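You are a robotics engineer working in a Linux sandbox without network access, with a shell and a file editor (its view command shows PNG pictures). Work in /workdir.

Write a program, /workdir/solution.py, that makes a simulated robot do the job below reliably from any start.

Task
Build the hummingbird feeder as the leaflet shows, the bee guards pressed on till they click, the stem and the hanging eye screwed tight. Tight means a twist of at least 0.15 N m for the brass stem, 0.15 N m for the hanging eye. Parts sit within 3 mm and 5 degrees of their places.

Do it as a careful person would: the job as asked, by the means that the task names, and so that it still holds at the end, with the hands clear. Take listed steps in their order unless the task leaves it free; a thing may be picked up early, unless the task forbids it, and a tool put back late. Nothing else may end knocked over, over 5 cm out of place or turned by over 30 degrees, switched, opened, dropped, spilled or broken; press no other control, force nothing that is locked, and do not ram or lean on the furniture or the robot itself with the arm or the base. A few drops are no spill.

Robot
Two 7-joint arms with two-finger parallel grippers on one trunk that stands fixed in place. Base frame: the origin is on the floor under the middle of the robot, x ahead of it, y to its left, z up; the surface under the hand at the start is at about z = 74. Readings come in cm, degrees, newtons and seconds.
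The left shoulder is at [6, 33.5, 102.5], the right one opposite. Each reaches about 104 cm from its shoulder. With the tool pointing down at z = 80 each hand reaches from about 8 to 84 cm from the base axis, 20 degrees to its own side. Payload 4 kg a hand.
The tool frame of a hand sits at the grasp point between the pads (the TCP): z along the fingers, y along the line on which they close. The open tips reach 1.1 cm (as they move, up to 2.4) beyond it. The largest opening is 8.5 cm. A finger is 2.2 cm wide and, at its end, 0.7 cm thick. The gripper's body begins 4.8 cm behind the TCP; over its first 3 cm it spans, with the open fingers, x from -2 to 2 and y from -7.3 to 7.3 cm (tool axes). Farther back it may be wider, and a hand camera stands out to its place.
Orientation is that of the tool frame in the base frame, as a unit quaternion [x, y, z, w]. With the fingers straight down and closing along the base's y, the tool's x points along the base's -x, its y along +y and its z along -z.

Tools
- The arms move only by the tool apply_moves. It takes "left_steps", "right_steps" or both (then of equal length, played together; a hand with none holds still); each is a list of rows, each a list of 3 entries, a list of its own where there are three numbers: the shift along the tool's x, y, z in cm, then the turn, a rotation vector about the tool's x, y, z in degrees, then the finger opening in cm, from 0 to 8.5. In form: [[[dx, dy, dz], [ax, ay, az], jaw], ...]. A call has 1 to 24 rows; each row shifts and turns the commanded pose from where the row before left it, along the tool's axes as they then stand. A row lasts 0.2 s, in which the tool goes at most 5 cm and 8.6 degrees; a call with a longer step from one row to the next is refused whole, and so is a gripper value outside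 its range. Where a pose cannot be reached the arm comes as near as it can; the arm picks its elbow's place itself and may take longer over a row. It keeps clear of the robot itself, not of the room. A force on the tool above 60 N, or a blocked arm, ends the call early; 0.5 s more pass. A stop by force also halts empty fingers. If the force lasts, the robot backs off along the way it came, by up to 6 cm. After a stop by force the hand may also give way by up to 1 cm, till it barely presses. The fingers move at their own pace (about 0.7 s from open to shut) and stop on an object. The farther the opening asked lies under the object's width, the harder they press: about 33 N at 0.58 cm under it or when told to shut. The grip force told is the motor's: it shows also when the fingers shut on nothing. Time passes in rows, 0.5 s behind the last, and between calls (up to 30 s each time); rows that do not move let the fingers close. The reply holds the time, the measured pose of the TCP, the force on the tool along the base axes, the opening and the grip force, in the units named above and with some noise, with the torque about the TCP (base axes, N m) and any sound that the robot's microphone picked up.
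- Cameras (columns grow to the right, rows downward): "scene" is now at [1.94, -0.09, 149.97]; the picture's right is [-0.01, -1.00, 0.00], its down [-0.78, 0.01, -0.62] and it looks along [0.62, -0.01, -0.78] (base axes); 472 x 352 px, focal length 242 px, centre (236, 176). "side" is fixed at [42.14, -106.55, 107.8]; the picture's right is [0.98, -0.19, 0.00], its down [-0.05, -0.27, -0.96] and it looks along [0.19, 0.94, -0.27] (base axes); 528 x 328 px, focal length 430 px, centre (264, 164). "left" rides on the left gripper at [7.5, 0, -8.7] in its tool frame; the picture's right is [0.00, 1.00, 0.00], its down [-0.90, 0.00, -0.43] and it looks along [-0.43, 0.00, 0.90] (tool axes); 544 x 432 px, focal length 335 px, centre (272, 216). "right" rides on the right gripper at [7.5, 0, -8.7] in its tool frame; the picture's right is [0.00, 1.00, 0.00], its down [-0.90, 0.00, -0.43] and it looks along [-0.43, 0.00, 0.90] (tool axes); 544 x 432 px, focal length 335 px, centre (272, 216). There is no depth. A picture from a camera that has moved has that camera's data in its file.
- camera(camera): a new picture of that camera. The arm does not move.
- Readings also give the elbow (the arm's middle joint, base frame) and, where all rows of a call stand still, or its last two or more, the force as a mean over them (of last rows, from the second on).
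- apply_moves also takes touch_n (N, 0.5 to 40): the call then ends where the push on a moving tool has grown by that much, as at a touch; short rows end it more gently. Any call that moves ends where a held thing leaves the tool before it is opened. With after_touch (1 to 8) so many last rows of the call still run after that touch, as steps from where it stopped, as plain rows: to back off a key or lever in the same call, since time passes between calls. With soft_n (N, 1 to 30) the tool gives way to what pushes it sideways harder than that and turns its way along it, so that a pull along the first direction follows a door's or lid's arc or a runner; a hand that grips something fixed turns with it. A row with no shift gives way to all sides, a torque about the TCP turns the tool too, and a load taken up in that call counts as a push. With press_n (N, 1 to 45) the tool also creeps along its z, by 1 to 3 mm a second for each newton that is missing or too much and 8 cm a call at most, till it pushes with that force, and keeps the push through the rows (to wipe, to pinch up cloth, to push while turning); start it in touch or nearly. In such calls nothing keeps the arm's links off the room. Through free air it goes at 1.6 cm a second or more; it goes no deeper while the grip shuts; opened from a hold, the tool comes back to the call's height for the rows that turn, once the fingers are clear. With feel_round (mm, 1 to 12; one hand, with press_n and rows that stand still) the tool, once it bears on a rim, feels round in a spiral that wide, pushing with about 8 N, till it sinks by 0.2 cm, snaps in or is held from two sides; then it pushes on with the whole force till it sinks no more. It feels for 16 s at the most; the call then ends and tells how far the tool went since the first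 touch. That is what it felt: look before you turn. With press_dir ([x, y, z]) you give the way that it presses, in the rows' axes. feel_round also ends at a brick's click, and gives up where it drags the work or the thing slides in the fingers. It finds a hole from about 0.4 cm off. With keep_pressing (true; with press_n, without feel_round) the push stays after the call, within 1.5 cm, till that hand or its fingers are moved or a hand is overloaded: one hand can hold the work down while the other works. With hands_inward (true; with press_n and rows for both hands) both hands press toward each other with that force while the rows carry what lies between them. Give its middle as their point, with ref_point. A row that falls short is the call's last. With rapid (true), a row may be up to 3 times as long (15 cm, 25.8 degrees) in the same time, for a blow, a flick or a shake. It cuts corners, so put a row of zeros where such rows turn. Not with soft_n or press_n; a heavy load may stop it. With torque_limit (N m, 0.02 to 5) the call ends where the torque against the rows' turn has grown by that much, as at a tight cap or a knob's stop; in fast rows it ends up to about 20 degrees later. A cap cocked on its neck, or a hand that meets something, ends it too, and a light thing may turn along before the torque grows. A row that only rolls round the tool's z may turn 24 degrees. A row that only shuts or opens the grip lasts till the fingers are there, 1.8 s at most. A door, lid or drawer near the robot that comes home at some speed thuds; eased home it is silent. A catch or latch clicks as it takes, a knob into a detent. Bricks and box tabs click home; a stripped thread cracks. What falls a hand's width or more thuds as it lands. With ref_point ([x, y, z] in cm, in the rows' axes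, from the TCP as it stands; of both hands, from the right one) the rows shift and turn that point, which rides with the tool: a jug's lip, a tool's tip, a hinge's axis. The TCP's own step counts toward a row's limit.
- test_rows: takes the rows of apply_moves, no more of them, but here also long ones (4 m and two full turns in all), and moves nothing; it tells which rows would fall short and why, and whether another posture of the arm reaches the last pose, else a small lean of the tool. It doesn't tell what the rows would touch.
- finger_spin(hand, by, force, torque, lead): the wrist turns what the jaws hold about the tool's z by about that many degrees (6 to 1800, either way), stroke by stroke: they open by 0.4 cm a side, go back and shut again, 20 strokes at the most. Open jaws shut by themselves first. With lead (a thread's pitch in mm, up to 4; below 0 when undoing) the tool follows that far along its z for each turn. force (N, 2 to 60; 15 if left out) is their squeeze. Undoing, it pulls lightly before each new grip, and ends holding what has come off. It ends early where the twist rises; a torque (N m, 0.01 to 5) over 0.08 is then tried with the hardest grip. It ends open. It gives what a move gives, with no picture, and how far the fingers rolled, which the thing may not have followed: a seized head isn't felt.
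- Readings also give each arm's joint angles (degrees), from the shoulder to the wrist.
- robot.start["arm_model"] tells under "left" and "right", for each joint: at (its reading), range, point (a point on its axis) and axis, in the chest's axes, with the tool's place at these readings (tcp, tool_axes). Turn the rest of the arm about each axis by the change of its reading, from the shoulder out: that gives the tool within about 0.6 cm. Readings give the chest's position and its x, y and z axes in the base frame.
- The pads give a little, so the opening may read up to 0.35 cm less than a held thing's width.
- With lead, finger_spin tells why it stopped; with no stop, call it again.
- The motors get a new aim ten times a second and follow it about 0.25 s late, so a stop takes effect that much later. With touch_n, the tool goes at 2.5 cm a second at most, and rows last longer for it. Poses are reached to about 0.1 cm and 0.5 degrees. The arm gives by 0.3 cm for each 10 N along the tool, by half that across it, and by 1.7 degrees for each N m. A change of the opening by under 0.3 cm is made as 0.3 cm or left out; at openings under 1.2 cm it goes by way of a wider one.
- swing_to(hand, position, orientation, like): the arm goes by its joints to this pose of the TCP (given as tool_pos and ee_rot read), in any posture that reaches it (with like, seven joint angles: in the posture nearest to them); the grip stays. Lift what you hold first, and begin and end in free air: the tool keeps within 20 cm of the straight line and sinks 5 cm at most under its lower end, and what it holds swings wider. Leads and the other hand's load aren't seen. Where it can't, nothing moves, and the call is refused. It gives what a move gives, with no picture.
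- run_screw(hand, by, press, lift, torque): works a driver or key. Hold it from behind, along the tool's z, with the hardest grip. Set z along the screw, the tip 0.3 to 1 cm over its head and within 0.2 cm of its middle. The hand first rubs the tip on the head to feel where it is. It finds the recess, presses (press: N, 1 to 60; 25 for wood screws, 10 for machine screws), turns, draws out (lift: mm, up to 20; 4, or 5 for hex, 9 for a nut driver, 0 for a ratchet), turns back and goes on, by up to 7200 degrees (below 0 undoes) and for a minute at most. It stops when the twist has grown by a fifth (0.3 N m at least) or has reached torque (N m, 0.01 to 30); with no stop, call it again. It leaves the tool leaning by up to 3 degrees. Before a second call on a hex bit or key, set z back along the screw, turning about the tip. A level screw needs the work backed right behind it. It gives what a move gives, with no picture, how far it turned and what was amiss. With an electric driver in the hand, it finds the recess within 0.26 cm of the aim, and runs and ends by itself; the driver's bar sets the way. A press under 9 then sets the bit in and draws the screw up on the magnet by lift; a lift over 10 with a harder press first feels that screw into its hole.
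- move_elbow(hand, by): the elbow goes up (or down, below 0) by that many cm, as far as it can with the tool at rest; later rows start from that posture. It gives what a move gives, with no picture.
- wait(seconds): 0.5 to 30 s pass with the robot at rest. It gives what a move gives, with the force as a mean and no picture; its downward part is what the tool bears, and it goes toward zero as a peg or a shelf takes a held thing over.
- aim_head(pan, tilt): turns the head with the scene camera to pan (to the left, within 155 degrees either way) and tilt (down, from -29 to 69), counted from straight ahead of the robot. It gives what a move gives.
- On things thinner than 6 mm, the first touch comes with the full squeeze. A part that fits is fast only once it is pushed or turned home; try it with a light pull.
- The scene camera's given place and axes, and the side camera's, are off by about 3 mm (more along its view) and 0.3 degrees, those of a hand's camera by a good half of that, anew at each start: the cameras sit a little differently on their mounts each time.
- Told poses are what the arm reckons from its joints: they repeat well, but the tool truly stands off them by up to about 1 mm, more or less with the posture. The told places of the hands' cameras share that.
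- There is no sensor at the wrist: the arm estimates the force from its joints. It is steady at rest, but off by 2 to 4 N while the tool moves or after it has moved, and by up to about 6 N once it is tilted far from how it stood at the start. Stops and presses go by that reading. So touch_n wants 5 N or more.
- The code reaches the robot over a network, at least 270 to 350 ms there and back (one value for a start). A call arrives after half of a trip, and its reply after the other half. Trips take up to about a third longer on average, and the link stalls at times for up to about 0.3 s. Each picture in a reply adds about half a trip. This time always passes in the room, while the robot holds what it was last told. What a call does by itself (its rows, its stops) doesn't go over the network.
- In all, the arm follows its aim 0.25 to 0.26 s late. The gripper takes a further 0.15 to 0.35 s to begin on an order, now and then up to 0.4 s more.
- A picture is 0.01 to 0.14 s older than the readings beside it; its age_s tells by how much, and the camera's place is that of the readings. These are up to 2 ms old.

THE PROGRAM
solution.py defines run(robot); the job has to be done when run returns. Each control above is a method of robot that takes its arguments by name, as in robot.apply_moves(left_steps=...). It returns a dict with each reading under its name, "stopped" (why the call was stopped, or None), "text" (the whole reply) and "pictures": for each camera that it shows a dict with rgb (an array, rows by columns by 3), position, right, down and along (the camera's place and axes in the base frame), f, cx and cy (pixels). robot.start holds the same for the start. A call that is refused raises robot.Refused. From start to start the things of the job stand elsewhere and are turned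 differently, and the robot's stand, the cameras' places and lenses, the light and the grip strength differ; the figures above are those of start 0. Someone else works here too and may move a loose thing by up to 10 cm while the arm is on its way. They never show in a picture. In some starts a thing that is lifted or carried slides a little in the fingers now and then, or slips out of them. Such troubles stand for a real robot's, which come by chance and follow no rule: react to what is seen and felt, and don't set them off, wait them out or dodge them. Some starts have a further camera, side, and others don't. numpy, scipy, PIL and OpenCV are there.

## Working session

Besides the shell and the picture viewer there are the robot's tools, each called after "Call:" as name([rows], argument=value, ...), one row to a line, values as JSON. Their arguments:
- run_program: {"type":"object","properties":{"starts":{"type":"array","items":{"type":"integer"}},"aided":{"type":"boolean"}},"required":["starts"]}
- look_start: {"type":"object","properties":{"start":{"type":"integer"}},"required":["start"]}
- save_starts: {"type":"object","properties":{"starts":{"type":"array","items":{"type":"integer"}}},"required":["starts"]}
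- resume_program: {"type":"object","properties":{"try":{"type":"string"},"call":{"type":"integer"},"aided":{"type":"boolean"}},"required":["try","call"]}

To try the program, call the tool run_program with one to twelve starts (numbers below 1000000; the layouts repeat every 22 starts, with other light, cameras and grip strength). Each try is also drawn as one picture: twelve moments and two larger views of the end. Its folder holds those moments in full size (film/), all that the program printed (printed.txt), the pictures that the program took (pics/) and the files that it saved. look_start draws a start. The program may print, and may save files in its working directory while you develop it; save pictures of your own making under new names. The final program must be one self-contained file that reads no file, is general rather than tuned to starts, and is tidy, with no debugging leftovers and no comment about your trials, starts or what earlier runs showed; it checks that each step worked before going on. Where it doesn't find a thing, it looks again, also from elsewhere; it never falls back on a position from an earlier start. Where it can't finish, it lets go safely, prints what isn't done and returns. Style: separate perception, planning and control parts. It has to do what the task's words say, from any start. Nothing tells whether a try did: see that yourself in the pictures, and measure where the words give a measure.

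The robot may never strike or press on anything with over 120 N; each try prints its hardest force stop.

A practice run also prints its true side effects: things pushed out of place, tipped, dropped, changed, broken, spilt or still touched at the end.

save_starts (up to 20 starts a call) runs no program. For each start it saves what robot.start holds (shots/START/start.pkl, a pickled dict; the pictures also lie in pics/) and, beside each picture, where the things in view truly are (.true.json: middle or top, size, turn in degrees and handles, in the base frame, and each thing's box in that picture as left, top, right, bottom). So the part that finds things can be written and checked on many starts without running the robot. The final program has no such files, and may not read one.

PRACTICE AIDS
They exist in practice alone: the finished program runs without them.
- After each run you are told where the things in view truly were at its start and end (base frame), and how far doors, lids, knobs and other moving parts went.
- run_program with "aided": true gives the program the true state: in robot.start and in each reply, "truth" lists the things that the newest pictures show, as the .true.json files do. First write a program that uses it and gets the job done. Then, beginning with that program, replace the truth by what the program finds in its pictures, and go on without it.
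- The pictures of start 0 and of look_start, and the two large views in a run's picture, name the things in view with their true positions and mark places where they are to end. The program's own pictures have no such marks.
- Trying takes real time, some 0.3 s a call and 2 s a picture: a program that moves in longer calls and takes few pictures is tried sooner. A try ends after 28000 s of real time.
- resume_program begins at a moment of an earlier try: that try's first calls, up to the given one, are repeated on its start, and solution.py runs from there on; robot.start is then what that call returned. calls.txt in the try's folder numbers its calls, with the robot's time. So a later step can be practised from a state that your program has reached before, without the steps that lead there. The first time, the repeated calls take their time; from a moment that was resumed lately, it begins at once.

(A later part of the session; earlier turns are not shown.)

```bash
cd /workdir && cat src/c_planning.py
```

```text
# ======================================================================================
# Planning
# ======================================================================================

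SIDE = {"left": 1, "right": -1}
PARK_JOINTS = np.array([-47.6, 28.1, -45.7, 91.6, 21.1, 69.3, 87.7])
JOINT_MARGIN = 12
BEST_SITE = np.array([50.0, 0.0, TABLE])


@dataclass(frozen=True)
class Handle:
    """How a part is taken: where along its axis, the opening, its width there, and how low the tips go."""
    along: float
    opening: float
    width: float
    floor: float = 0.2


STANDING_HANDLE = {
    "dish": Handle(2.4, 3.4, 1.6, 1.6), "ring": Handle(PERCH_HEIGHT, 2.0, 0.72, 0.55),
    "cover": Handle(1.7, 4.2, 2.5, 1.1), "stem": Handle(7.0, 2.6, 0.5, 6.15),
    "flower": Handle(0.7, 4.8, 3.0, 0.25), "guard": Handle(0.9, 3.2, 1.6, 0.4),
    "moat": Handle(1.8, 6.4, 4.8, 1.0), "eye": Handle(3.35, 3.0, 0.45, 1.95)}
LYING_HANDLE = {
    "stem": Handle(3.1, 2.8, 0.8), "eye": Handle(0.9, 3.7, 2.2), "guard": Handle(0.8, 3.0, 1.6, 0.15),
    "moat": Handle(1.4, 6.4, 4.8), "flower": Handle(0.6, 4.8, 3.0)}
TURNING_GRIP = {"stem": (12.8, 3.2), "eye": (18.4, 4.5)}
NUT_OPENING = 3.8


@dataclass
class Grasp:
    """A way to take a part, and what it is good for: to fit it, to raise it onto its foot, or to bring it nearer."""
    hand: str
    pose: np.ndarray
    handle: Handle
    purpose: str
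    cost: float


def tool_pose(yaw, lean=0, roll=0):
    """Fingers down, the camera behind them as seen along yaw; a lean swings the tips that way."""
    return turn(Z, yaw) @ turn(Y, -lean) @ turn(X, roll) @ turn(Y, 180)


def split(poses):
    """Each tool pose's lean from straight down, as a rotation vector, and its yaw."""
    axis = np.cross(-Z, poses[:, :3, 2])
    size = np.linalg.norm(axis, axis=1, keepdims=True)
    lean = axis / np.maximum(size, 1e-9) * np.arctan2(size, -poses[:, 2, 2:3])
    ahead = Rotation.from_rotvec(-lean).apply(-poses[:, :3, 0])
    return lean, np.degrees(np.arctan2(ahead[:, 1], ahead[:, 0]))


def blend(starts, goals, shares, long_way=False):
    """Poses on the way from starts to goals, indexed by share and then by pair."""
    (lean0, yaw0), (lean1, yaw1) = split(starts), split(goals)
    swing = wrap(yaw1 - yaw0)
    swing = swing - np.where(long_way, np.copysign(360, swing), 0)
    shares = np.asarray(shares)[:, None, None]
    leans = Rotation.from_rotvec((lean0 + shares * (lean1 - lean0)).reshape(-1, 3))
    yaws = Rotation.from_rotvec(np.radians(yaw0[:, None] + shares * swing[:, None]).reshape(-1, 1) * Z)
    poses = np.tile(np.eye(4), (len(shares), len(starts), 1, 1))
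    poses[..., :3, :3] = ((leans * yaws).as_matrix() * [-1, 1, -1]).reshape(len(shares), -1, 3, 3)
    poses[..., :3, 3] = starts[:, :3, 3] + shares * (goals[:, :3, 3] - starts[:, :3, 3])
    return poses


def path(start, goal, stride, angle, eased=False):
    """Poses from a start (left out) to a goal, no farther apart than a stride and an angle."""
    rough = blend(start[None], goal[None], np.linspace(0, 1, 13))[:, 0]
    turned = 12 * max(np.linalg.norm(rotation_vector(inverse(a) @ b)) for a, b in zip(rough, rough[1:]))
    need = max(np.linalg.norm(place_of(goal) - place_of(start)) / stride, turned / angle)
    count = max(1, int(np.ceil(need)))
    speeds = np.r_[0.25, 0.6, np.ones(count - 1), 0.6, 0.25] if eased and need > 1 else np.ones(count)
    return blend(start[None], goal[None], np.cumsum(speeds) / speeds.sum())[:, 0]


class Chain:
    """The joints of one arm; foretells the postures that it takes as its tool is led along."""

    def __init__(self, model, chest):
        self.rest, self.limits = np.array(model["at"]), np.array(model["range"])
        self.points = carry(chest, model["point"])
        self.axes = np.array([unit(chest[:3, :3] @ axis) for axis in model["axis"]])
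        tool = shift(model["tcp"])
        tool[:3, :3] = Rotation.from_matrix(np.transpose(model["tool_axes"])).as_matrix()
        self.tool = chest @ tool
        self.shoulder = self.points[1]

    def forward(self, joints):
        """Tool poses and Jacobians (metres and radians) for a batch of postures."""
        frames = np.tile(np.eye(4), (len(joints), 1, 1))
        axes, points = [], []
        for axis, point, angles in zip(self.axes, self.points, np.radians(joints - self.rest).T):
            axes.append(frames[:, :3, :3] @ axis)
            points.append(frames[:, :3, :3] @ point + frames[:, :3, 3])
            step = np.tile(np.eye(4), (len(joints), 1, 1))
            step[:, :3, :3] = Rotation.from_rotvec(angles[:, None] * axis).as_matrix()
            step[:, :3, 3] = point - step[:, :3, :3] @ point
            frames = frames @ step
        frames = frames @ self.tool
        levers = (frames[:, :3, 3] - np.array(points)) / 100
        return frames, np.concatenate([np.cross(axes, levers), axes], axis=2).transpose(1, 2, 0)

    def room(self, joints):
        """For a batch of postures, the least angle left to the end of a joint or to a straight wrist."""
        return np.c_[joints - self.limits[:, 0], self.limits[:, 1] - joints, abs(joints[:, 5])].min(axis=1)

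    def follow(self, joints, route):
        """Leads postures along their routes; gives the last postures and the least room left to a joint's end."""
        margin, bend = np.full(len(joints), 90.0), np.sign(joints[:, 5])
        grace = np.maximum(5 - self.room(joints), 0)
        for goals in (*route, route[-1], route[-1]):
            poses, jacobians = self.forward(joints)
            twist = Rotation.from_matrix(goals[:, :3, :3] @ poses[:, :3, :3].transpose(0, 2, 1)).as_rotvec()
            error = np.c_[(goals[:, :3, 3] - poses[:, :3, 3]) / 100, twist]
            square = jacobians @ jacobians.transpose(0, 2, 1) + 1e-5 * np.eye(6)
            step = (jacobians.transpose(0, 2, 1) @ np.linalg.solve(square, error[..., None]))[..., 0]
            joints = joints + np.degrees(step).clip(-45, 45)
            margin = np.minimum.reduce([margin, self.room(joints), bend * joints[:, 5]])
        return joints, np.where(np.linalg.norm(error, axis=1) < 0.004, margin + grace, -90)

    def reach(self, joints, starts, goals, either_way=True):
        """Like follow, from starts to goals; where the last joint runs out, the tool may yaw the other way round."""
        count = len(goals)
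        joints, starts = np.broadcast_to(joints, (count, 7)), np.array(np.broadcast_to(starts, (count, 4, 4)))
        ends, margin = self.follow(joints, blend(starts, goals, np.arange(1, 13) / 12))
        again = np.flatnonzero((margin < 2) & (abs(ends[:, 6]) > 170) & either_way)
        if len(again):
            other, room = self.follow(joints[again], blend(starts[again], goals[again], np.arange(1, 21) / 20, True))
            better = room > margin[again]
            again = again[better]
            ends[again], margin[again] = other[better], room[better]
        return ends, margin


def strain(arm, *stages):
    """The cost of leading an arm through stages of poses, one pose each for every candidate.

    The first stage is reached either way round, the later ones the short way.  The cost is infinite
    where a joint would come too near its end.
    """
    joints, starts, cost = arm.joints, arm.pose, 0
    for number, goals in enumerate(map(np.array, stages)):
        ends, margin = arm.chain.reach(joints, starts, goals, number == 0)
        room = arm.chain.room(ends)
        cost = cost + np.where((margin < 3) | (room < JOINT_MARGIN), np.inf,
                               abs(ends - joints).sum(axis=1) / 100 + np.maximum(28 - room, 0) / 10)
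        joints, starts = ends, goals
    return cost


def clearance(pose, boxes, points):
    """The least distance from these boxes, given in the tool frame, to the points."""
    local = carry(inverse(pose), points[gap(points, place_of(pose)) < 32])
    boxes = np.array(boxes)
    local = local[np.all((local > boxes[..., 0].min(axis=0) - 3) & (local < boxes[..., 1].max(axis=0) + 3), axis=1)]
    outside = np.maximum(np.maximum(boxes[..., 0] - local[:, None], local[:, None] - boxes[..., 1]), 0)
    return np.sqrt((outside ** 2).sum(axis=2).min(initial=9))


def lowest(pose, boxes):
    """How high above the table the lowest corner of these boxes is."""
    return pose[2, 3] + (np.array(boxes) * pose[2, :3, None]).min(axis=2).sum(axis=1).min() - TABLE


def gripper_points(arm):
    return carry(arm.pose, cloud([box(*b) for b in gripper_boxes(arm.width)], 1.5))


def cheapest(costs, extra):
    """The index with the least sum of its cost and a costly, non-negative extra; None if all are infinite."""
    best, least = None, np.inf
    for index in np.argsort(costs):
        if costs[index] >= least:
            break
        total = costs[index] + extra(index)
        if total < least:
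            best, least = index, total
    return best, least


def crowding(distance, need=0.5):
    return np.inf if distance < need else 2 * max(0, need + 0.8 - distance)


def grip_pose(orientation, point, handle, centred=False):
    """The tool pose that has a point between the pads, with the fingertips as low as the handle allows."""
    toward_low_corner = 0 if centred else np.clip(-orientation[2, 0], -0.6, 0.6)
    pose = shift(point) @ orientation @ shift(-toward_low_corner * X)
    spare = min(lowest(pose, finger_boxes(width)[:2]) for width in (handle.width, handle.opening)) - handle.floor
    depth = max(spare / pose[2, 2], finger_end(handle.width) - 1.6)
    return pose @ shift(-depth * Z) if depth < finger_end(handle.width) - 0.15 else None


def raising_grip(part):
    """The grip on a lying part, leaning toward its foot, with which it can be tipped upright."""
    handle = LYING_HANDLE[part.kind]
    orientation = tool_pose(azimuth(-part.pose[:3, 2]), 40 if part.kind == "stem" else 45)
    return grip_pose(orientation, carry(part.pose, handle.along * Z), handle, part.kind != "guard")


def ways_to_take(part):
    """All (pose, handle, purpose, cost) by which a part might be taken."""
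    kind, ways = part.kind, []
    handle = (STANDING_HANDLE if part.standing else LYING_HANDLE)[kind]
    point = carry(part.pose, handle.along * Z)
    if kind == "ring":
        for angle in azimuth(part.pose[:3, 0]) + np.add.outer(np.arange(5) * 72, (24, 36, 48)).ravel():
            tube = point + (PERCH_RADIUS + 0.05) * heading(angle)
            ways += [(grip_pose(tool_pose(angle + side), tube, handle), "fit", 0) for side in (90, -90)]
    elif part.standing:
        yaws = azimuth(part.pose[:3, 1]) + np.array([0, 180]) if kind == "eye" else np.arange(0, 360, 15)
        for yaw, lean in itertools.product(yaws, (0, 8, -8, 15, -15, 24, -24, 32, -32, 40, -40)):
            direct = abs(lean) <= (0 if kind in THREAD_TRAVEL else 24 if kind in BIG else 15)
            ways.append((grip_pose(tool_pose(yaw, lean), point, handle), "fit" if direct else "bring",
                         abs(lean) / 5 + 12 * (not direct)))
    else:
        foot = azimuth(-part.pose[:3, 2])
        ways.append((raising_grip(part), "raise", 0))
        for flip, skew, lean, roll in itertools.product((0, 180), (0, 15, -15, 30, -30),
                                                        (0, 15, -15, 28, -28, 40, -40), (0, 12, -12)):
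            ways.append((grip_pose(tool_pose(foot + flip + skew, lean, roll), point, handle), "bring",
                         12 + abs(lean) / 10 + abs(skew) / 6 + abs(roll) / 3))
    return [(pose, handle, purpose, cost) for pose, purpose, cost in ways if pose is not None]


def lookout(part, pose):
    """Where the tool waits, turned as for the grasp, to have a last look at a part."""
    aside = (part.middle - place_of(pose)) * [0.7, 0.7, 0] * (part.kind == "ring")
    return shift(aside + (6 if part.kind in BIG else 1.5) * Z) @ pose @ shift(-6 * Z)


def centred(part, grasp, tool):
    """The pose of a part once the fingers, shutting at this tool pose, have drawn it to their middle."""
    across = tool[:3, 1]
    return shift(across * (across @ (place_of(tool) - place_of(grasp.pose))) * [1, 1, 0]) @ part.pose


def survey_poses(side, close):
    """Poses from which one camera sees all of its half of the table."""
    height, rows, columns = ((24, ((40, 0), (57, 0), (74, 18)), (54, 36, 16, -2)) if close
                             else (32, ((48, 0), (65, 14)), (48, 28, 6)))
    return [shift([x, side * y, TABLE + height]) @ turn(Y, -lean) @ tool_pose(90 * side)
            for number, (x, lean) in enumerate(rows) for y in columns[::-1 if number % 2 else 1]]


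def plan_look(arm, place, height, yaw=None):
    """A pose from which the camera sees a place from above, at the given yaw or an easy one."""
    poses, costs = [], []
    for angle, lean in itertools.product(range(0, 360, 30), (0, 15, -15, 30)):
        eye = np.array([*place[:2], TABLE + height + 8.7]) - np.tan(np.radians(15 + lean)) * (height + 8) * heading(angle)
        poses.append(shift(eye) @ tool_pose(angle, lean) @ shift([-7.5, 0, 8.7]))
        costs.append(abs(lean) / 5 + (0 if yaw is None else abs(wrap(angle - yaw)) / 20))
    costs = costs + strain(arm, poses)
    return poses[costs.argmin()] if np.isfinite(costs.min()) else None


def plan_grasp(arms, part, scene):
    """The best way for any of these arms to take a part; None if there is none."""
    ways = ways_to_take(part)
    obstacles = scene.obstacles(but=[old for old in scene.loose if gap(old.middle, part.middle) < 1.5])
    options = []
    for arm in arms if ways else ():
        across = max(0, -SIDE[arm.hand] * part.middle[1])
        costs = strain(arm, [lookout(part, way[0]) for way in ways], [way[0] for way in ways])
        costs += [way[3] + across / 5 + (np.inf if across > 25 else 0) for way in ways]

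        def cramped(index):
            pose, handle = ways[index][:2]
            boxes = gripper_boxes(handle.opening)
            if lowest(pose, boxes[4:]) < 0.8 or clearance(pose, boxes[8:], part.points) < 0.4:
                return np.inf
            stops = [shift(up * Z) @ pose for up in (0, 3, 6)] + [lookout(part, pose)]
            return crowding(min(clearance(stop, boxes, obstacles) for stop in stops), 0.35)

        index, cost = cheapest(costs, cramped)
        if index is not None:
            options.append(Grasp(arm.hand, *ways[index][:3], cost))
    return min(options, key=lambda grasp: grasp.cost, default=None)


def free_radius(scene, places):
    """How far each place is from the nearest thing on the table; the inside of the ring doesn't count as free."""
    rings = [gap(places, ring.middle) - PERCH_RADIUS for ring in scene.known("ring")]
    return np.min([cKDTree(scene.obstacles()[:, :2]).query(places[:, :2])[0], *rings], axis=0)


def plan_site(scene, dish):
    """Where to build the feeder, and the loose parts that are in the way there."""
    near = (gap(scene.CELLS, BEST_SITE) < 10) & (scene.room > 15)
    places = np.vstack([scene.CELLS[near], at_height(dish.pose, TABLE)[None, :3, 3]])
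    costs = (gap(places, BEST_SITE) / 4) ** 2 + 1.5 * (np.arange(len(places)) < len(places) - 1)
    others = [part for part in scene.loose if part is not dish]
    spare = np.array([cKDTree(part.points[:, :2]).query(places[:, :2])[0] - (8.8 if part.kind == "ring" else 12.3)
                      for part in others])
    for part, room in zip(others, spare):
        costs += np.where(room < 0, 7 if part.kind in BIG else 4, 0.3 * np.maximum(2 - room, 0))
    best = costs.argmin()
    return places[best], [part for part, room in zip(others, spare) if room[best] < 0]


def plan_put_down(arm, scene, keep_off, place=None):
    """The tool pose that rests the held part on the given place, or else on a free one."""
    load, attitude = arm.load, arm.load.attitude
    obstacles = scene.obstacles()
    if place is None:
        cells = scene.CELLS[::2, ::2][scene.room[::2, ::2] > RADIUS[load.kind] + 6]
        spare = np.minimum(free_radius(scene, cells), gap(cells, keep_off) - 13) - RADIUS[load.kind]
        ranges = gap(cells, arm.chain.shoulder)
        worth = (gap(cells, place_of(arm.pose)) / 12 + gap(cells, keep_off) / 15 + np.maximum(abs(ranges - 52) - 8, 0) / 2
                 + np.maximum(7 - spare, 0) / 1.5 + np.maximum(8 - SIDE[arm.hand] * cells[:, 1], 0) / 5)
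        order = [index for index in np.argsort(worth) if spare[index] > 2][:100:5]
        places = list(zip(cells[order], worth[order]))
    else:
        places = [(place, 0)]
    level = shift(-carry(attitude, HEIGHT[load.kind] / 2 * Z)) @ attitude
    level = shift((TABLE - carry(level, np.vstack(SHAPES[load.kind]))[:, 2].min()) * Z) @ level
    boxes = gripper_boxes(load.release)
    poses, next_grips, costs = [], [], []
    for (spot, worth), spin in itertools.product(places, range(0, 360, 20)):
        rest = Part(load.kind, shift(spot * [1, 1, 0]) @ turn(Z, spin) @ level)
        pose = rest.pose @ inverse(load.pose)
        too_low = max(0, 0.1 - lowest(pose, finger_boxes(arm.width)[:2]), 0.6 - lowest(pose, boxes[4:]))
        poses.append(shift(too_low * Z) @ pose)
        next_grips.append(pose if rest.standing else raising_grip(rest))
        costs.append(worth)
    if not poses:
        return None
    costs = costs + strain(arm, [shift(7 * Z) @ pose for pose in poses], poses) + strain(arm, next_grips) / 2
    index, _ = cheapest(costs, lambda i: crowding(clearance(poses[i], boxes, obstacles), 0.8) + crowding(
        min(clearance(next_grips[i] @ shift(-back * Z), boxes, obstacles) for back in (0, 6)), 1.2))
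    return None if index is None else poses[index]


def plan_seating(arm, scene):
    """The tool pose that has the held part on its seat, and the port chosen (None on the feeder's axis)."""
    load, feeder = arm.load, scene.feeder
    options = [(feeder.seat(load.kind, port) @ turn(Z, spin) @ inverse(load.pose), port)
               for port in feeder.free_ports(load.kind) for spin in range(0, 360, 8)]
    stages = [[shift(8 * Z) @ pose for pose, _ in options], [pose for pose, _ in options]]
    if load.kind in THREAD_TRAVEL:
        stages += [[turn(Z, angle, feeder.place) @ pose for pose, _ in options] for angle in (-95, -190)]
    costs = strain(arm, *stages) + [gap(place_of(pose), place_of(arm.pose)) / 6 for pose, _ in options]
    obstacles = scene.obstacles(but=["cover", "dish"] + ["stem", "moat"] * (load.kind in ("moat", "eye"))
                                + ["flower"] * (load.kind == "guard"))
    boxes = gripper_boxes(load.release)
    index, _ = cheapest(costs, lambda i: crowding(
        min(clearance(shift(up * Z) @ options[i][0], boxes, obstacles) for up in (0, 3, 6)), 0.3))
    return None if index is None else options[index]


def plan_hover(arm, scene, seated, marks):
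    """A pose near the seat from which the camera sees the marked points past the held part."""
    load = arm.load
    entry = shift((ENTRY[load.kind] - SEAT[load.kind]) * Z) @ seated
    back, aside = unit(seated[:3, 0] * [-1, -1, 0]), seated[:3, 1]
    obstacles = scene.obstacles()
    poses, costs = [], []
    for up, backward, sideways in itertools.product((1.5, 2.5, 3.5, 4.5, 6, 8, 11), (0, 1.5, 3, 5),
                                                    (0, 3, -3, 6, -6, 12, -12, 15, -15)):
        pose = shift(up * Z + backward * back + sideways * aside) @ entry
        pixels = load.view.project(carry(load.view.tool @ inverse(pose), marks))
        in_view = all(load.view.clear(pixels + side).all() for side in ((8, 8), (8, -8), (-8, 8), (-8, -8)))
        poses.append(pose)
        costs.append(up + 0.4 * backward + 0.4 * abs(sideways) + (0 if in_view else 50 - 2 * up))

    def in_the_way(index):
        way = path(at_height(entry, poses[index][2, 3]), poses[index], 1, 10)
        return crowding(min(clearance(step, arm.boxes, obstacles) for step in way), 1)

    index, _ = cheapest(costs + strain(arm, poses) / 4, in_the_way)
    return shift(6 * Z) @ entry if index is None else poses[index]


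def plan_travel(arm, goal, obstacles, need):
    """The corners of a low way to a goal that goes up, across and down with the room needed; None if there is none."""
    start, boxes = arm.pose, arm.boxes
    need = min(need, max(clearance(goal, boxes, obstacles) - 0.1, 0.7))

    def free(pose):
        return lowest(pose, boxes) > 1.2 and clearance(pose, boxes, obstacles) > need

    def clear_lifts(pose):
        least = next((up for up in range(25) if free(shift(up * Z) @ pose)), 25)
        return least + np.array([0, 3, 6, 10, 15])

    ways = np.array(list(itertools.product(clear_lifts(start), clear_lifts(goal), (0, 5, 11, 18), (0, 1))))
    firsts, seconds = (np.array([shift(up * Z) @ pose for up in ups]) for pose, ups in zip((start, goal), ways.T))
    middles = blend(firsts, seconds, [0.5], ways[:, 3] > 0)[0]
    middles[:, 2, 3] += ways[:, 2]
    corners = np.array([np.broadcast_to(start, firsts.shape), firsts, middles, seconds,
                        np.broadcast_to(goal, firsts.shape)])
    route = [poses for here, there, count in zip(corners, corners[1:], (3, 10, 10, 3))
             for poses in blend(here, there, np.arange(1, count + 1) / count)]
    ends, margin = arm.chain.follow(np.tile(arm.joints, (len(ways), 1)), route)
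    costs = ways @ [1, 0.7, 1.2, 15] + np.where(margin < 2, np.inf, np.maximum(12 - margin, 0))
    index, _ = cheapest(costs + 2 * np.maximum(15 - arm.chain.room(ends), 0), lambda i: 0 if all(
        free(pose) for leg in (1, 2) for pose in path(corners[leg, i], corners[leg + 1, i], 1.5, 8)) else np.inf)
    if index is None:
        return None
    return corners[[1, 2, 3, 4] if ways[index, 2:].any() else [1, 3, 4], index]


def plan_turning_grip(arm, feeder, kind):
    """An upright pose on the stem's collar or the eye's ring from which the hand can give half a turn."""
    yaws = azimuth(feeder.part("eye").pose[:3, 1]) + np.array([0, 180]) if kind == "eye" else range(0, 360, 15)
    poses = [upright(feeder.place, TABLE + TURNING_GRIP[kind][0]) @ tool_pose(yaw) for yaw in yaws]
    costs = strain(arm, [shift(5 * Z) @ pose for pose in poses],
                   *([turn(Z, angle, feeder.place) @ pose for pose in poses] for angle in (0, -95, -190)))
    return poses[costs.argmin()] if np.isfinite(costs.min()) else None


def plan_hold(arm, worker, scene):
    """The pose in which the shut fingertips bear on the cover, between two ports on the arm's own side."""
    feeder = scene.feeder
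    obstacles = np.vstack([scene.obstacles(but=["cover", "dish"]), gripper_points(worker)])
    poses, costs = [], []
    for angle, skew, lean in itertools.product(azimuth(feeder.pose[:3, 0]) + 36 + 72 * np.arange(5),
                                               (0, 12, -12, 24, -24, 36, -36), (35, -35, 42, -42)):
        spot = feeder.place + 5.7 * heading(angle) + (SEAT["cover"] + PLATE_TOP) * Z
        corner = np.array([1.1 * np.sign(lean), 0, finger_end(0)])
        poses.append(shift(spot) @ tool_pose(angle + skew + 180 * (lean > 0), lean) @ shift(-corner))
        costs.append(abs(wrap(angle + skew - 90 * SIDE[arm.hand])) / 10 + abs(skew) / 12 + abs(lean - 35) / 12)
    costs = costs + strain(arm, [pose @ shift(-12 * Z) for pose in poses], poses)
    index, _ = cheapest(costs, lambda i: crowding(min(
        clearance(shift(up * Z) @ poses[i], gripper_boxes(0), obstacles) for up in (0, 2.5)), 0.3))
    return None if index is None else poses[index]


def plan_nut_grip(arm, holder, scene, swing):
    """A leaning pose on the stem's nut, with the stem passing beside the palm, that can swing clockwise."""
    obstacles = np.vstack([scene.obstacles(but=["stem", "cover", "dish"]), gripper_points(holder)])
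    nut = scene.feeder.place + (SEAT["stem"] + 0.85) * Z
    poses = [shift(nut) @ tool_pose(yaw, lean) @ shift([0.1 * -np.sign(lean), 0, -1.9])
             for yaw in range(0, 360, 10) for lean in (25, -25)]
    arcs = [[turn(Z, -swing * share, nut) @ pose for pose in poses] for share in (0, 0.5, 1)]
    costs = strain(arm, [shift(12 * Z) @ pose for pose in poses], *arcs)
    boxes = gripper_boxes(NUT_OPENING)
    index, _ = cheapest(costs, lambda i: crowding(min(
        clearance(shift(up * Z) @ arc[i], boxes, obstacles) for arc in arcs for up in (0, 5, 10)), 1.0))
    return None if index is None else poses[index]
```

```bash
cd /workdir && sed -n 178,342p src/b_perception.py
```

```text
            if len(points) < 8:
                return pose, 0.0

            def slopes(amounts):
                steps = 0.02 * np.eye(len(amounts))
                return np.array([misses(amounts + step) - misses(amounts - step) for step in steps]).T / 0.04

            best = least_squares(misses, still, slopes, loss="cauchy", f_scale=scale, max_nfev=15, ftol=1e-3)
            pose = moved(best.x)
        return pose, 1 - np.mean(np.minimum(abs(best.fun) / max(3, 0.25 * self.scale(place_of(pose))), 1))

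    def level_patch(self, image, point, reach, pitch):
        """A level square about a point: its grid, the image's values there, and which of them count."""
        steps = np.arange(-round(reach / pitch), round(reach / pitch) + 1) * pitch
        grid = point + steps[:, None, None] * X + steps[None, :, None] * Y
        pixels = self.project(grid).astype(np.float32)
        values = cv2.remap(image.astype(np.float32), pixels, None, cv2.INTER_LINEAR, borderMode=cv2.BORDER_REPLICATE)
        return grid, values, self.clear(pixels)

    def spot_contrast(self, point, radius, rim, reach):
        """How much darker than its rim a level disc is, for every place about a point."""
        pitch = 0.04
        grid, colours, clear = self.level_patch(self.rgb, point, reach + rim, pitch)
        near = np.arange(-round(rim / pitch), round(rim / pitch) + 1) * pitch
        distance, bearing = np.hypot(near[:, None], near), np.arctan2(near[:, None], near)

        def mean(kernel):
            return cv2.filter2D(np.log(colours + 15), -1, kernel / kernel.sum())

        band = (distance > radius + pitch) & (distance <= rim)
        sides = np.array([mean(band & (np.cos(bearing - angle) > 0.7)) for angle in np.arange(6) * np.pi / 3])
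        contrast = ((sides.min(axis=0) + sides.mean(axis=0)) / 2 - mean(distance <= radius)).max(axis=2)
        return grid, np.where(clear & (gap(grid, point) <= reach), contrast, -1)

    def dark_spot(self, point, radius, rim, reach):
        """The middle of the darkest level disc near a point, and its contrast."""
        return peak_of(*self.spot_contrast(point, radius, rim, reach), radius)

    def rosette(self, point, reach):
        """The middle of a level pattern of six dots round a seventh near a point, and its contrast."""
        pitch = 0.03
        grid, shade, clear = self.level_patch(np.log(self.rgb[..., 0] + 15), point, reach + 0.6, pitch)
        dots = cv2.GaussianBlur(shade, (0, 0), 0.13 / pitch) - cv2.GaussianBlur(shade, (0, 0), 0.04 / pitch)
        contrast = np.full(dots.shape, -1.0)
        for spin in range(0, 60, 10):
            offsets = [0 * X] + [ROSETTE / pitch * heading(spin + 60 * k) for k in range(6)]
            seven = np.array([np.roll(dots, -np.round(offset[:2]).astype(int), (0, 1)) for offset in offsets])
            contrast = np.maximum(contrast, (seven.mean(axis=0) + seven.min(axis=0)) / 2)
        return peak_of(grid, np.where(clear & (gap(grid, point) <= reach), contrast, -1), 0.12)

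    def share(self, colour, points):
        """The share of these points that shows a colour; None where most of them are hidden."""
        pixels = self.project(points)
        clear = self.clear(pixels)
        return sample(self.masks[colour], pixels[clear], 0).mean() if clear.mean() > 0.5 else None


def mount_error(view, width):
    """How far the camera sits off its told place, judged by the open fingertips (tool axes)."""
    side, end = width / 2, finger_end(width)
    profile = [(1.07, end - 3.75)] + [(0.52 + 0.55 * x, end - 0.55 + 0.55 * z)
                                      for x, z, _ in map(heading, (0, 30, 60, 90))]
    pads = [np.vstack([box([-x, x], [sign * side, sign * (side + 0.7)], [z]) for x, z in profile])
            for sign in (1, -1)]
    column, row = view.project(carry(view.tool, [1.1, side + 0.75, end]))
    rows, columns = np.indices(view.size)
    tips = copy.copy(view)
    tips.hidden = (rows > row + 100) | (rows > row + 12) & (abs(columns - view.centre[0]) > column - view.centre[0])
    dark = view.masks["dark"] & ~view.masks["red"] & ~view.masks["gold"]
    pose, quality = tips.fit(pads, view.tool, dark, (X, Y, Z), reach=8)
    return -place_of(inverse(view.tool) @ pose), quality


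@dataclass(eq=False)
class Part:
    kind: str
    pose: np.ndarray
    quality: float = 1.0
    detail: float = 0.0

    @property
    def shape(self):
        return SHAPES[self.kind]

    @property
    def points(self):
        return carry(self.pose, CLOUD[self.kind])

    @property
    def middle(self):
        return carry(self.pose, HEIGHT[self.kind] / 2 * Z)

    @property
    def standing(self):
        return tilt_of(self.pose) < 25


def resting(kind, place, tilt=0, direction=0, level=TABLE):
    """The pose of a part that rests with its middle over a place and its axis tipped toward a direction."""
    pose = turn(Z, direction) @ turn(Y, tilt) @ shift(-HEIGHT[kind] / 2 * Z)
    return shift([place[0], place[1], level - carry(pose, np.vstack(SHAPES[kind]))[:, 2].min()]) @ pose


def attitudes(kind):
    """The (tilt, direction) pairs to try for a loose part."""
    spins = {"eye": (0, 45, 90, 135), "flower": (0, 24, 48)}.get(kind, (0,))
    tipped = range(0, 360, 20) if kind in SIDEWAYS_TILT else ()
    return [(0, spin) for spin in spins] + [(SIDEWAYS_TILT[kind], direction) for direction in tipped]


def find_ring(view, guess, reach=14):
    """The perch ring within some reach of a guessed pose, at that height and turned as its spokes are."""
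    pitch = 0.15
    grid, red, clear = view.level_patch(view.masks["red"], carry(guess, PERCH_HEIGHT * Z), reach + 12, pitch)
    near = np.arange(-76, 77) * pitch
    off = np.hypot(near[:, None], near) - PERCH_RADIUS
    kernel = (abs(off) < 0.3) - 0.6 * (abs(abs(off) - 0.8) < 0.3)
    votes = cv2.filter2D(red * clear, -1, kernel.astype(np.float32)) * (gap(grid, place_of(guess)) < reach)
    pose = upright(grid[np.unravel_index(votes.argmax(), votes.shape)], guess[2, 3], azimuth(guess[:3, 0]))
    pose, quality = view.fit(PERCH, pose, view.masks["red"], reach=2)
    spins = np.arange(-36, 36, 1.0)
    spokes = [[radius * heading(spin + 72 * k) + 1.2 * Z for k in range(5) for radius in (8.9, 9.15, 9.4)]
              for spin in spins]
    pixels = view.project(carry(pose, spokes))
    clear = view.clear(pixels)
    score = (clear * (sample(view.masks["red"], pixels, 0) - 0.4)).sum(axis=1)
    spin = spins[np.argmax(ndimage.gaussian_filter1d(score, 1.5, mode="wrap"))] if score.max() > 1 else 0
    return Part("ring", pose @ turn(Z, spin), quality * (view.share_seen(PERCH, pose) > 0.2))


def settle(view, kind, pose, mask, reach=4.0):
    """Fits a resting part to a blob."""
    shape = SHAPES[kind]
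    if kind == "ring":
        pose, reach = find_ring(view, pose, 6).pose, 2
    round_one = kind in ("dish", "cover", "stem", "guard", "moat") and tilt_of(pose) < 25
    pose, quality = view.fit(shape, pose, mask, turns=() if round_one else (Z,), reach=reach,
                             pivot=HEIGHT[kind] / 2 * Z)
    explained = grow(view.draw(shape, pose), 1 + int(view.scale(place_of(pose)) / 12))
    return Part(kind, pose, quality * explained[mask].mean())


def by_its_mark(view, part):
    """The pose of a standing part by the hole or the dots in its top; None if they aren't seen."""
    top = carry(part.pose, HEIGHT[part.kind] * Z)
    if part.kind == "guard":
        mark, contrast = view.rosette(top, 0.7)
    else:
        top = carry(part.pose, HOLES[part.kind][0] * Z)
        mark, contrast = view.dark_spot(top, *HOLES[part.kind][1:], 0.9)
    return shift(mark - top) @ part.pose if contrast > (0.085 if part.kind == "guard" else 0.13) else None


def sharpen(view, part):
    """Corrects the place of a part by its clearest feature, and rates it lower where that is missing."""
    if part.kind in ON_PORT and part.standing and (pose := by_its_mark(view, part)) is not None:
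        return Part(part.kind, pose, part.quality + 0.15)
    if part.kind == "dish" and view.share_seen(ROD, part.pose) == 1:
        pose, quality = view.fit(ROD, part.pose, view.masks["gold"])
        if quality > 0.55 and gap(place_of(pose), place_of(part.pose)) < 1.5:
            return Part(part.kind, pose, max(part.quality, 0.7))
    return Part(part.kind, part.pose, part.quality * (0.6 if part.kind == "dish" else 1))


def identify(view, blob, kinds):
```

```bash
cd /workdir && sed -n 1,330p src/d_control.py
```

```text
# ======================================================================================
# Control
# ======================================================================================

NAME = {"dish": "nectar dish", "ring": "perch ring", "cover": "cover", "stem": "brass stem",
        "flower": "flower", "guard": "bee guard", "moat": "ant moat", "eye": "hanging eye"}
OPEN, SHUT = 8.5, 0.0
SEARCH = [(0, 0), (0.17, 0), (-0.17, 0), (0, 0.17), (0, -0.17)]
SNAP_FORCE, HOLD_FORCE, GIVE = 26, 20, 0.06
TIGHT = 0.2


class Trouble(Exception):
    """A step went wrong; it may be tried again."""


class Link:
    """The robot, its latest readings, and the number of clicks that it has heard."""

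    def __init__(self, robot):
        self.robot = robot
        self.readings = dict(robot.start)
        self.clicks = 0

    def call(self, name, **arguments):
        try:
            reply = getattr(self.robot, name)(**arguments)
        except self.robot.Refused as refusal:
            raise Trouble(f"the robot refused: {refusal}") from refusal
        self.readings.update(reply)
        self.clicks += bool(re.search("heard:.*(snap|click)", reply["text"]))
        return reply


@dataclass
class Load:
    """A part in a hand: its pose in the tool frame, and how it is to rest when it is put down."""
    kind: str
    pose: np.ndarray
    attitude: np.ndarray
    width: float
    release: float
    view: View = None


class Arm:
    """One arm with its gripper and its camera."""

    def __init__(self, link, hand):
        self.link, self.hand = link, hand
        chest = shift(link.readings["chest position"])
        chest[:3, :3] = np.transpose(link.readings["chest axes"])
        self.chain = Chain(link.readings["arm_model"][hand], chest)
        self.home = shift([48, 46 * SIDE[hand], TABLE + 24]) @ tool_pose(90 * SIDE[hand])
        self.mount = inverse(self.pose) @ camera_pose(link.readings["pictures"][hand])
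        self.aim, self.jaw = self.pose, OPEN
        self.load = None
        self.table = None
        self.mount_error = np.zeros(3)

    def reading(self, name):
        return np.array(self.link.readings[f"{self.hand}_{name}"], float)

    @property
    def pose(self):
        pose = shift(self.reading("tool_pos"))
        pose[:3, :3] = Rotation.from_quat(self.reading("ee_rot")).as_matrix()
        return pose

    @property
    def joints(self):
        return self.reading("joint angles")

    @property
    def width(self):
        return float(self.reading("width"))

    @property
    def held(self):
        return Part(self.load.kind, self.pose @ self.load.pose)

    @property
    def boxes(self):
        """The room that the gripper and its load take up."""
        boxes = gripper_boxes(max(self.width, self.jaw))
        if self.load:
            points = carry(self.load.pose, CLOUD[self.load.kind])
            boxes.append(np.c_[points.min(axis=0), points.max(axis=0)])
        return boxes

    def picture(self):
        """A new picture; its camera's place also tells where the tool has come to rest."""
        picture = self.link.call("camera", camera=self.hand)["pictures"][self.hand]
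        pose = camera_pose(picture) @ inverse(self.mount)
        self.link.readings[f"{self.hand}_tool_pos"] = place_of(pose)
        self.link.readings[f"{self.hand}_ee_rot"] = Rotation.from_matrix(pose[:3, :3]).as_quat()
        return picture

    def view_of(self, picture):
        return View(picture, self.pose, self.width, self.table, self.mount_error)

    def look(self):
        return self.view_of(self.picture())

    def play(self, poses, jaws=None, **options):
        """Leads the tool through poses, one row each; gives the last reply."""
        steps = [inverse(before) @ after for before, after in zip([self.aim, *poses], poses)]
        rows = [[place_of(step).tolist(), rotation_vector(step).tolist(), jaw]
                for step, jaw in zip(steps, jaws or [self.jaw] * len(steps))]
        for first in range(0, len(rows), 24):
            reply = self.link.call("apply_moves", **{f"{self.hand}_steps": rows[first:first + 24]}, **options)
            self.aim = self.pose if reply["stopped"] else poses[min(first + 24, len(rows)) - 1]
            if self.load and self.width < 0.55 * self.load.width:
                kind, self.load = self.load.kind, None
                raise Trouble(f"the {NAME[kind]} slipped out of the fingers")
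            if reply["stopped"]:
                break
        return reply

    def move(self, *corners):
        """Goes through free air by straight legs, making up for half of the error that the arm stood at."""
        self.aim = blend(self.aim[None], self.pose[None], [0.5])[0, 0]
        legs = zip([self.aim, *corners], corners)
        reply = self.play([pose for leg in legs for pose in path(*leg, 3 if self.load else 4.5, 8, eased=True)])
        if reply["stopped"] or np.linalg.norm(place_of(self.pose) - place_of(corners[-1])) > 2.5:
            raise Trouble(f"the {self.hand} arm didn't get through: {reply['stopped']}")

    def settle(self, pose):
        """Goes to a nearby pose and takes out what is left of the error."""
        for _ in range(3):
            error = inverse(self.pose) @ pose
            if np.linalg.norm(place_of(error)) > 0.13 or np.linalg.norm(rotation_vector(error)) > 0.7:
                self.move(pose)

    def feel(self, goal, force, stride=0.25):
        """Goes toward a goal, but stops at a touch of this force."""
        length = np.linalg.norm(place_of(goal) - place_of(self.aim))
        return self.play(path(self.aim, goal, max(stride, length / 23), 4), touch_n=force)

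    def rise(self, height):
        self.move(shift(height * Z) @ self.aim)

    def grip(self, jaw):
        self.jaw = jaw
        self.play([self.aim] * 2)

    def let_go(self):
        release, self.load = self.load.release, None
        self.grip(release)

    def twist_released(self, jaw):
        """Opens the fingers; gives the clockwise twist in N m that they bore till then."""
        self.link.call("wait", seconds=0.5)
        before = self.reading("moment")[2]
        self.grip(jaw)
        self.link.call("wait", seconds=0.5)
        return before - self.reading("moment")[2]

    def unwind(self):
        """At home, brings the joints back to their usual posture."""
        if abs(self.joints - PARK_JOINTS).max() > 25:
            self.link.call("swing_to", hand=self.hand, position=place_of(self.home).tolist(),
                           orientation=Rotation.from_matrix(self.home[:3, :3]).as_quat().tolist(),
                           like=PARK_JOINTS.tolist())
            self.aim = self.home


class Job:
    """Carries out the leaflet's steps, checks each, and tries again where one fails."""

    def __init__(self, robot):
        self.link = Link(robot)
        self.arms = {hand: Arm(self.link, hand) for hand in SIDE}
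        self.arm = self.arms["left"]
        self.scene = Scene()
        self.site = BEST_SITE

    @property
    def feeder(self):
        return self.scene.feeder

    def other(self, arm):
        return next(other for other in self.arms.values() if other is not arm)

    # ---- getting about

    def travel(self, arm, goal, jaw=None):
        arm.jaw = arm.jaw if jaw is None else jaw
        obstacles = np.vstack([self.scene.obstacles(), gripper_points(self.other(arm))])
        for need in (1.5, 0.8, 0.3):
            corners = plan_travel(arm, goal, obstacles, need)
            if corners is not None:
                return arm.move(*corners)
        raise Trouble(f"no free way for the {arm.hand} arm")

    def park(self, arm):
        if gap(place_of(arm.pose), place_of(arm.home)) > 3 or arm.pose[2, 3] < arm.home[2, 3] - 3:
            try:
                self.travel(arm, arm.home)
            except Trouble:
                with suppress(Trouble):
                    arm.move(at_height(arm.pose, max(arm.pose[2, 3], arm.home[2, 3] + 4)))
        arm.unwind()

    def use(self, hand):
        """Gives the arm that is to work next, with the other one out of its way."""
        self.arm = self.arms[hand]
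        self.park(self.other(self.arm))
        return self.arm

    # ---- looking

    def sweep(self, close):
        """Leads each camera over its half of the table; gives the arm at every stop that it gets to."""
        for hand, side in SIDE.items():
            arm = self.use(hand)
            self.park(arm)
            for pose in survey_poses(side, close):
                try:
                    self.travel(arm, pose, OPEN)
                except Trouble:
                    continue
                yield arm

    def first_look(self):
        """Learns the cameras' places and colours, the table top and where the parts lie."""
        shots = [(arm, arm.picture(), arm.pose, arm.width) for arm in self.sweep(close=False)]
        for arm in self.arms.values():
            own = [shot[1:] for shot in shots if shot[0] is arm]
            arm.table = np.median([table_colour(picture) for picture, _, _ in own], axis=0)
            arm.mount_error = np.median([mount_error(View(*shot, arm.table), shot[2])[0] for shot in own], axis=0)
            for shot in own:
                view = View(*shot, arm.table, arm.mount_error)
                self.scene.note(view)
                self.scene.chart(view)
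        self.scene.finish_chart()

    def look_over(self, place, height=22, yaw=None):
        """A view of a place from above."""
        hand = self.arm.hand if SIDE[self.arm.hand] * place[1] > -12 else self.other(self.arm).hand
        arm = self.use(hand)
        pose = plan_look(arm, place, height, yaw)
        if pose is None:
            raise Trouble("no way to look there")
        self.travel(arm, pose, OPEN)
        return arm.look()

    def search(self, kind):
        """Looks over the table till as many parts of a kind are known as are still needed."""
        for close in (True, False):
            stops = self.sweep(close)
            while self.scene.missing(kind) and (arm := next(stops, None)):
                self.scene.note(arm.look())

    def find_feeder(self):
        """Finds the feeder again and sees what its ports bear."""
        for height, yaw in ((26, None), (32, 90), (32, -90)):
            view = self.look_over(self.feeder.place, height, yaw)
            if self.feeder.follow(view):
                self.scene.note(view)
                return view
        raise Trouble("the feeder isn't to be seen")

    # ---- handling loose parts

    def plan_take(self, parts):
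        """One of these parts and a grasp for it, if need be from the arms' home postures."""
        for _ in range(2):
            for part in sorted(parts, key=lambda part: gap(part.middle, place_of(self.arm.pose))):
                grasp = plan_grasp(self.arms.values(), part, self.scene)
                if grasp:
                    return part, grasp
            self.park(self.arm)
        raise Trouble(f"no way to take the {NAME[parts[0].kind]}")

    def sight(self, arm, part):
        """The part as seen from close by, in place of what was known of it."""
        if part in self.scene.loose:
            self.scene.loose.remove(part)
        for rise in (0, 7, 9):
            if rise:
                arm.jaw = OPEN
                arm.rise(rise)
            seen = [found for found in self.scene.note(arm.look())
                    if found.kind == part.kind and gap(found.middle, part.middle) < 12]
            if seen:
                return min(seen, key=lambda found: gap(found.middle, part.middle))
        raise Trouble(f"the {NAME[part.kind]} isn't where it was")

    def take(self, parts):
        """Grips one of these parts; gives the arm, and what the grasp is good for."""
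        for _ in range(4):
            expected, grasp = self.plan_take(parts)
            arm = self.use(grasp.hand)
            self.travel(arm, lookout(expected, grasp.pose), grasp.handle.opening)
            parts = [self.sight(arm, expected)]
            grasp = plan_grasp([arm], parts[0], self.scene)
            if grasp and gap(parts[0].middle, expected.middle) < 2.5:
                self.pinch(arm, parts[0], grasp)
                return arm, grasp.purpose
        raise Trouble(f"the {NAME[parts[0].kind]} can't be got at")

    def pinch(self, arm, part, grasp):
        handle = grasp.handle
        above = shift(max(2.5, part.points[:, 2].max() - TABLE - handle.floor + 1) * Z) @ grasp.pose
        self.travel(arm, above, handle.opening)
        arm.settle(above)
        if arm.feel(grasp.pose, 9, 0.5)["stopped"] and arm.pose[2, 3] > grasp.pose[2, 3] + 0.4:
            raise Trouble(f"the fingers met something over the {NAME[part.kind]}")
        arm.grip(SHUT)
        self.scene.remove(part)
        if abs(arm.width - handle.width) > 0.2 + 0.12 * handle.width:
            arm.grip(handle.opening)
            self.scene.loose.append(part)
            raise Trouble(f"the fingers missed the {NAME[part.kind]}")
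        pose = centred(part, grasp, arm.pose)
        view = arm.look()
        measured = measure_held(view, Part(part.kind, pose))
        raising = grasp.purpose == "raise"
        arm.load = Load(part.kind, inverse(arm.pose) @ (pose if measured is None else measured),
                        np.eye(4) if raising else part.pose, arm.width,
                        handle.opening + 1.8 * (raising and part.kind == "eye"))
        arm.load.view = view.behind(arm.held)

    def put_down(self, arm, place=None):
        """Rests the held part on the table, at the given place or a free one within easy reach."""
        pose = plan_put_down(arm, self.scene, self.site if self.feeder is None else self.feeder.place, place)
        if pose is None:
```

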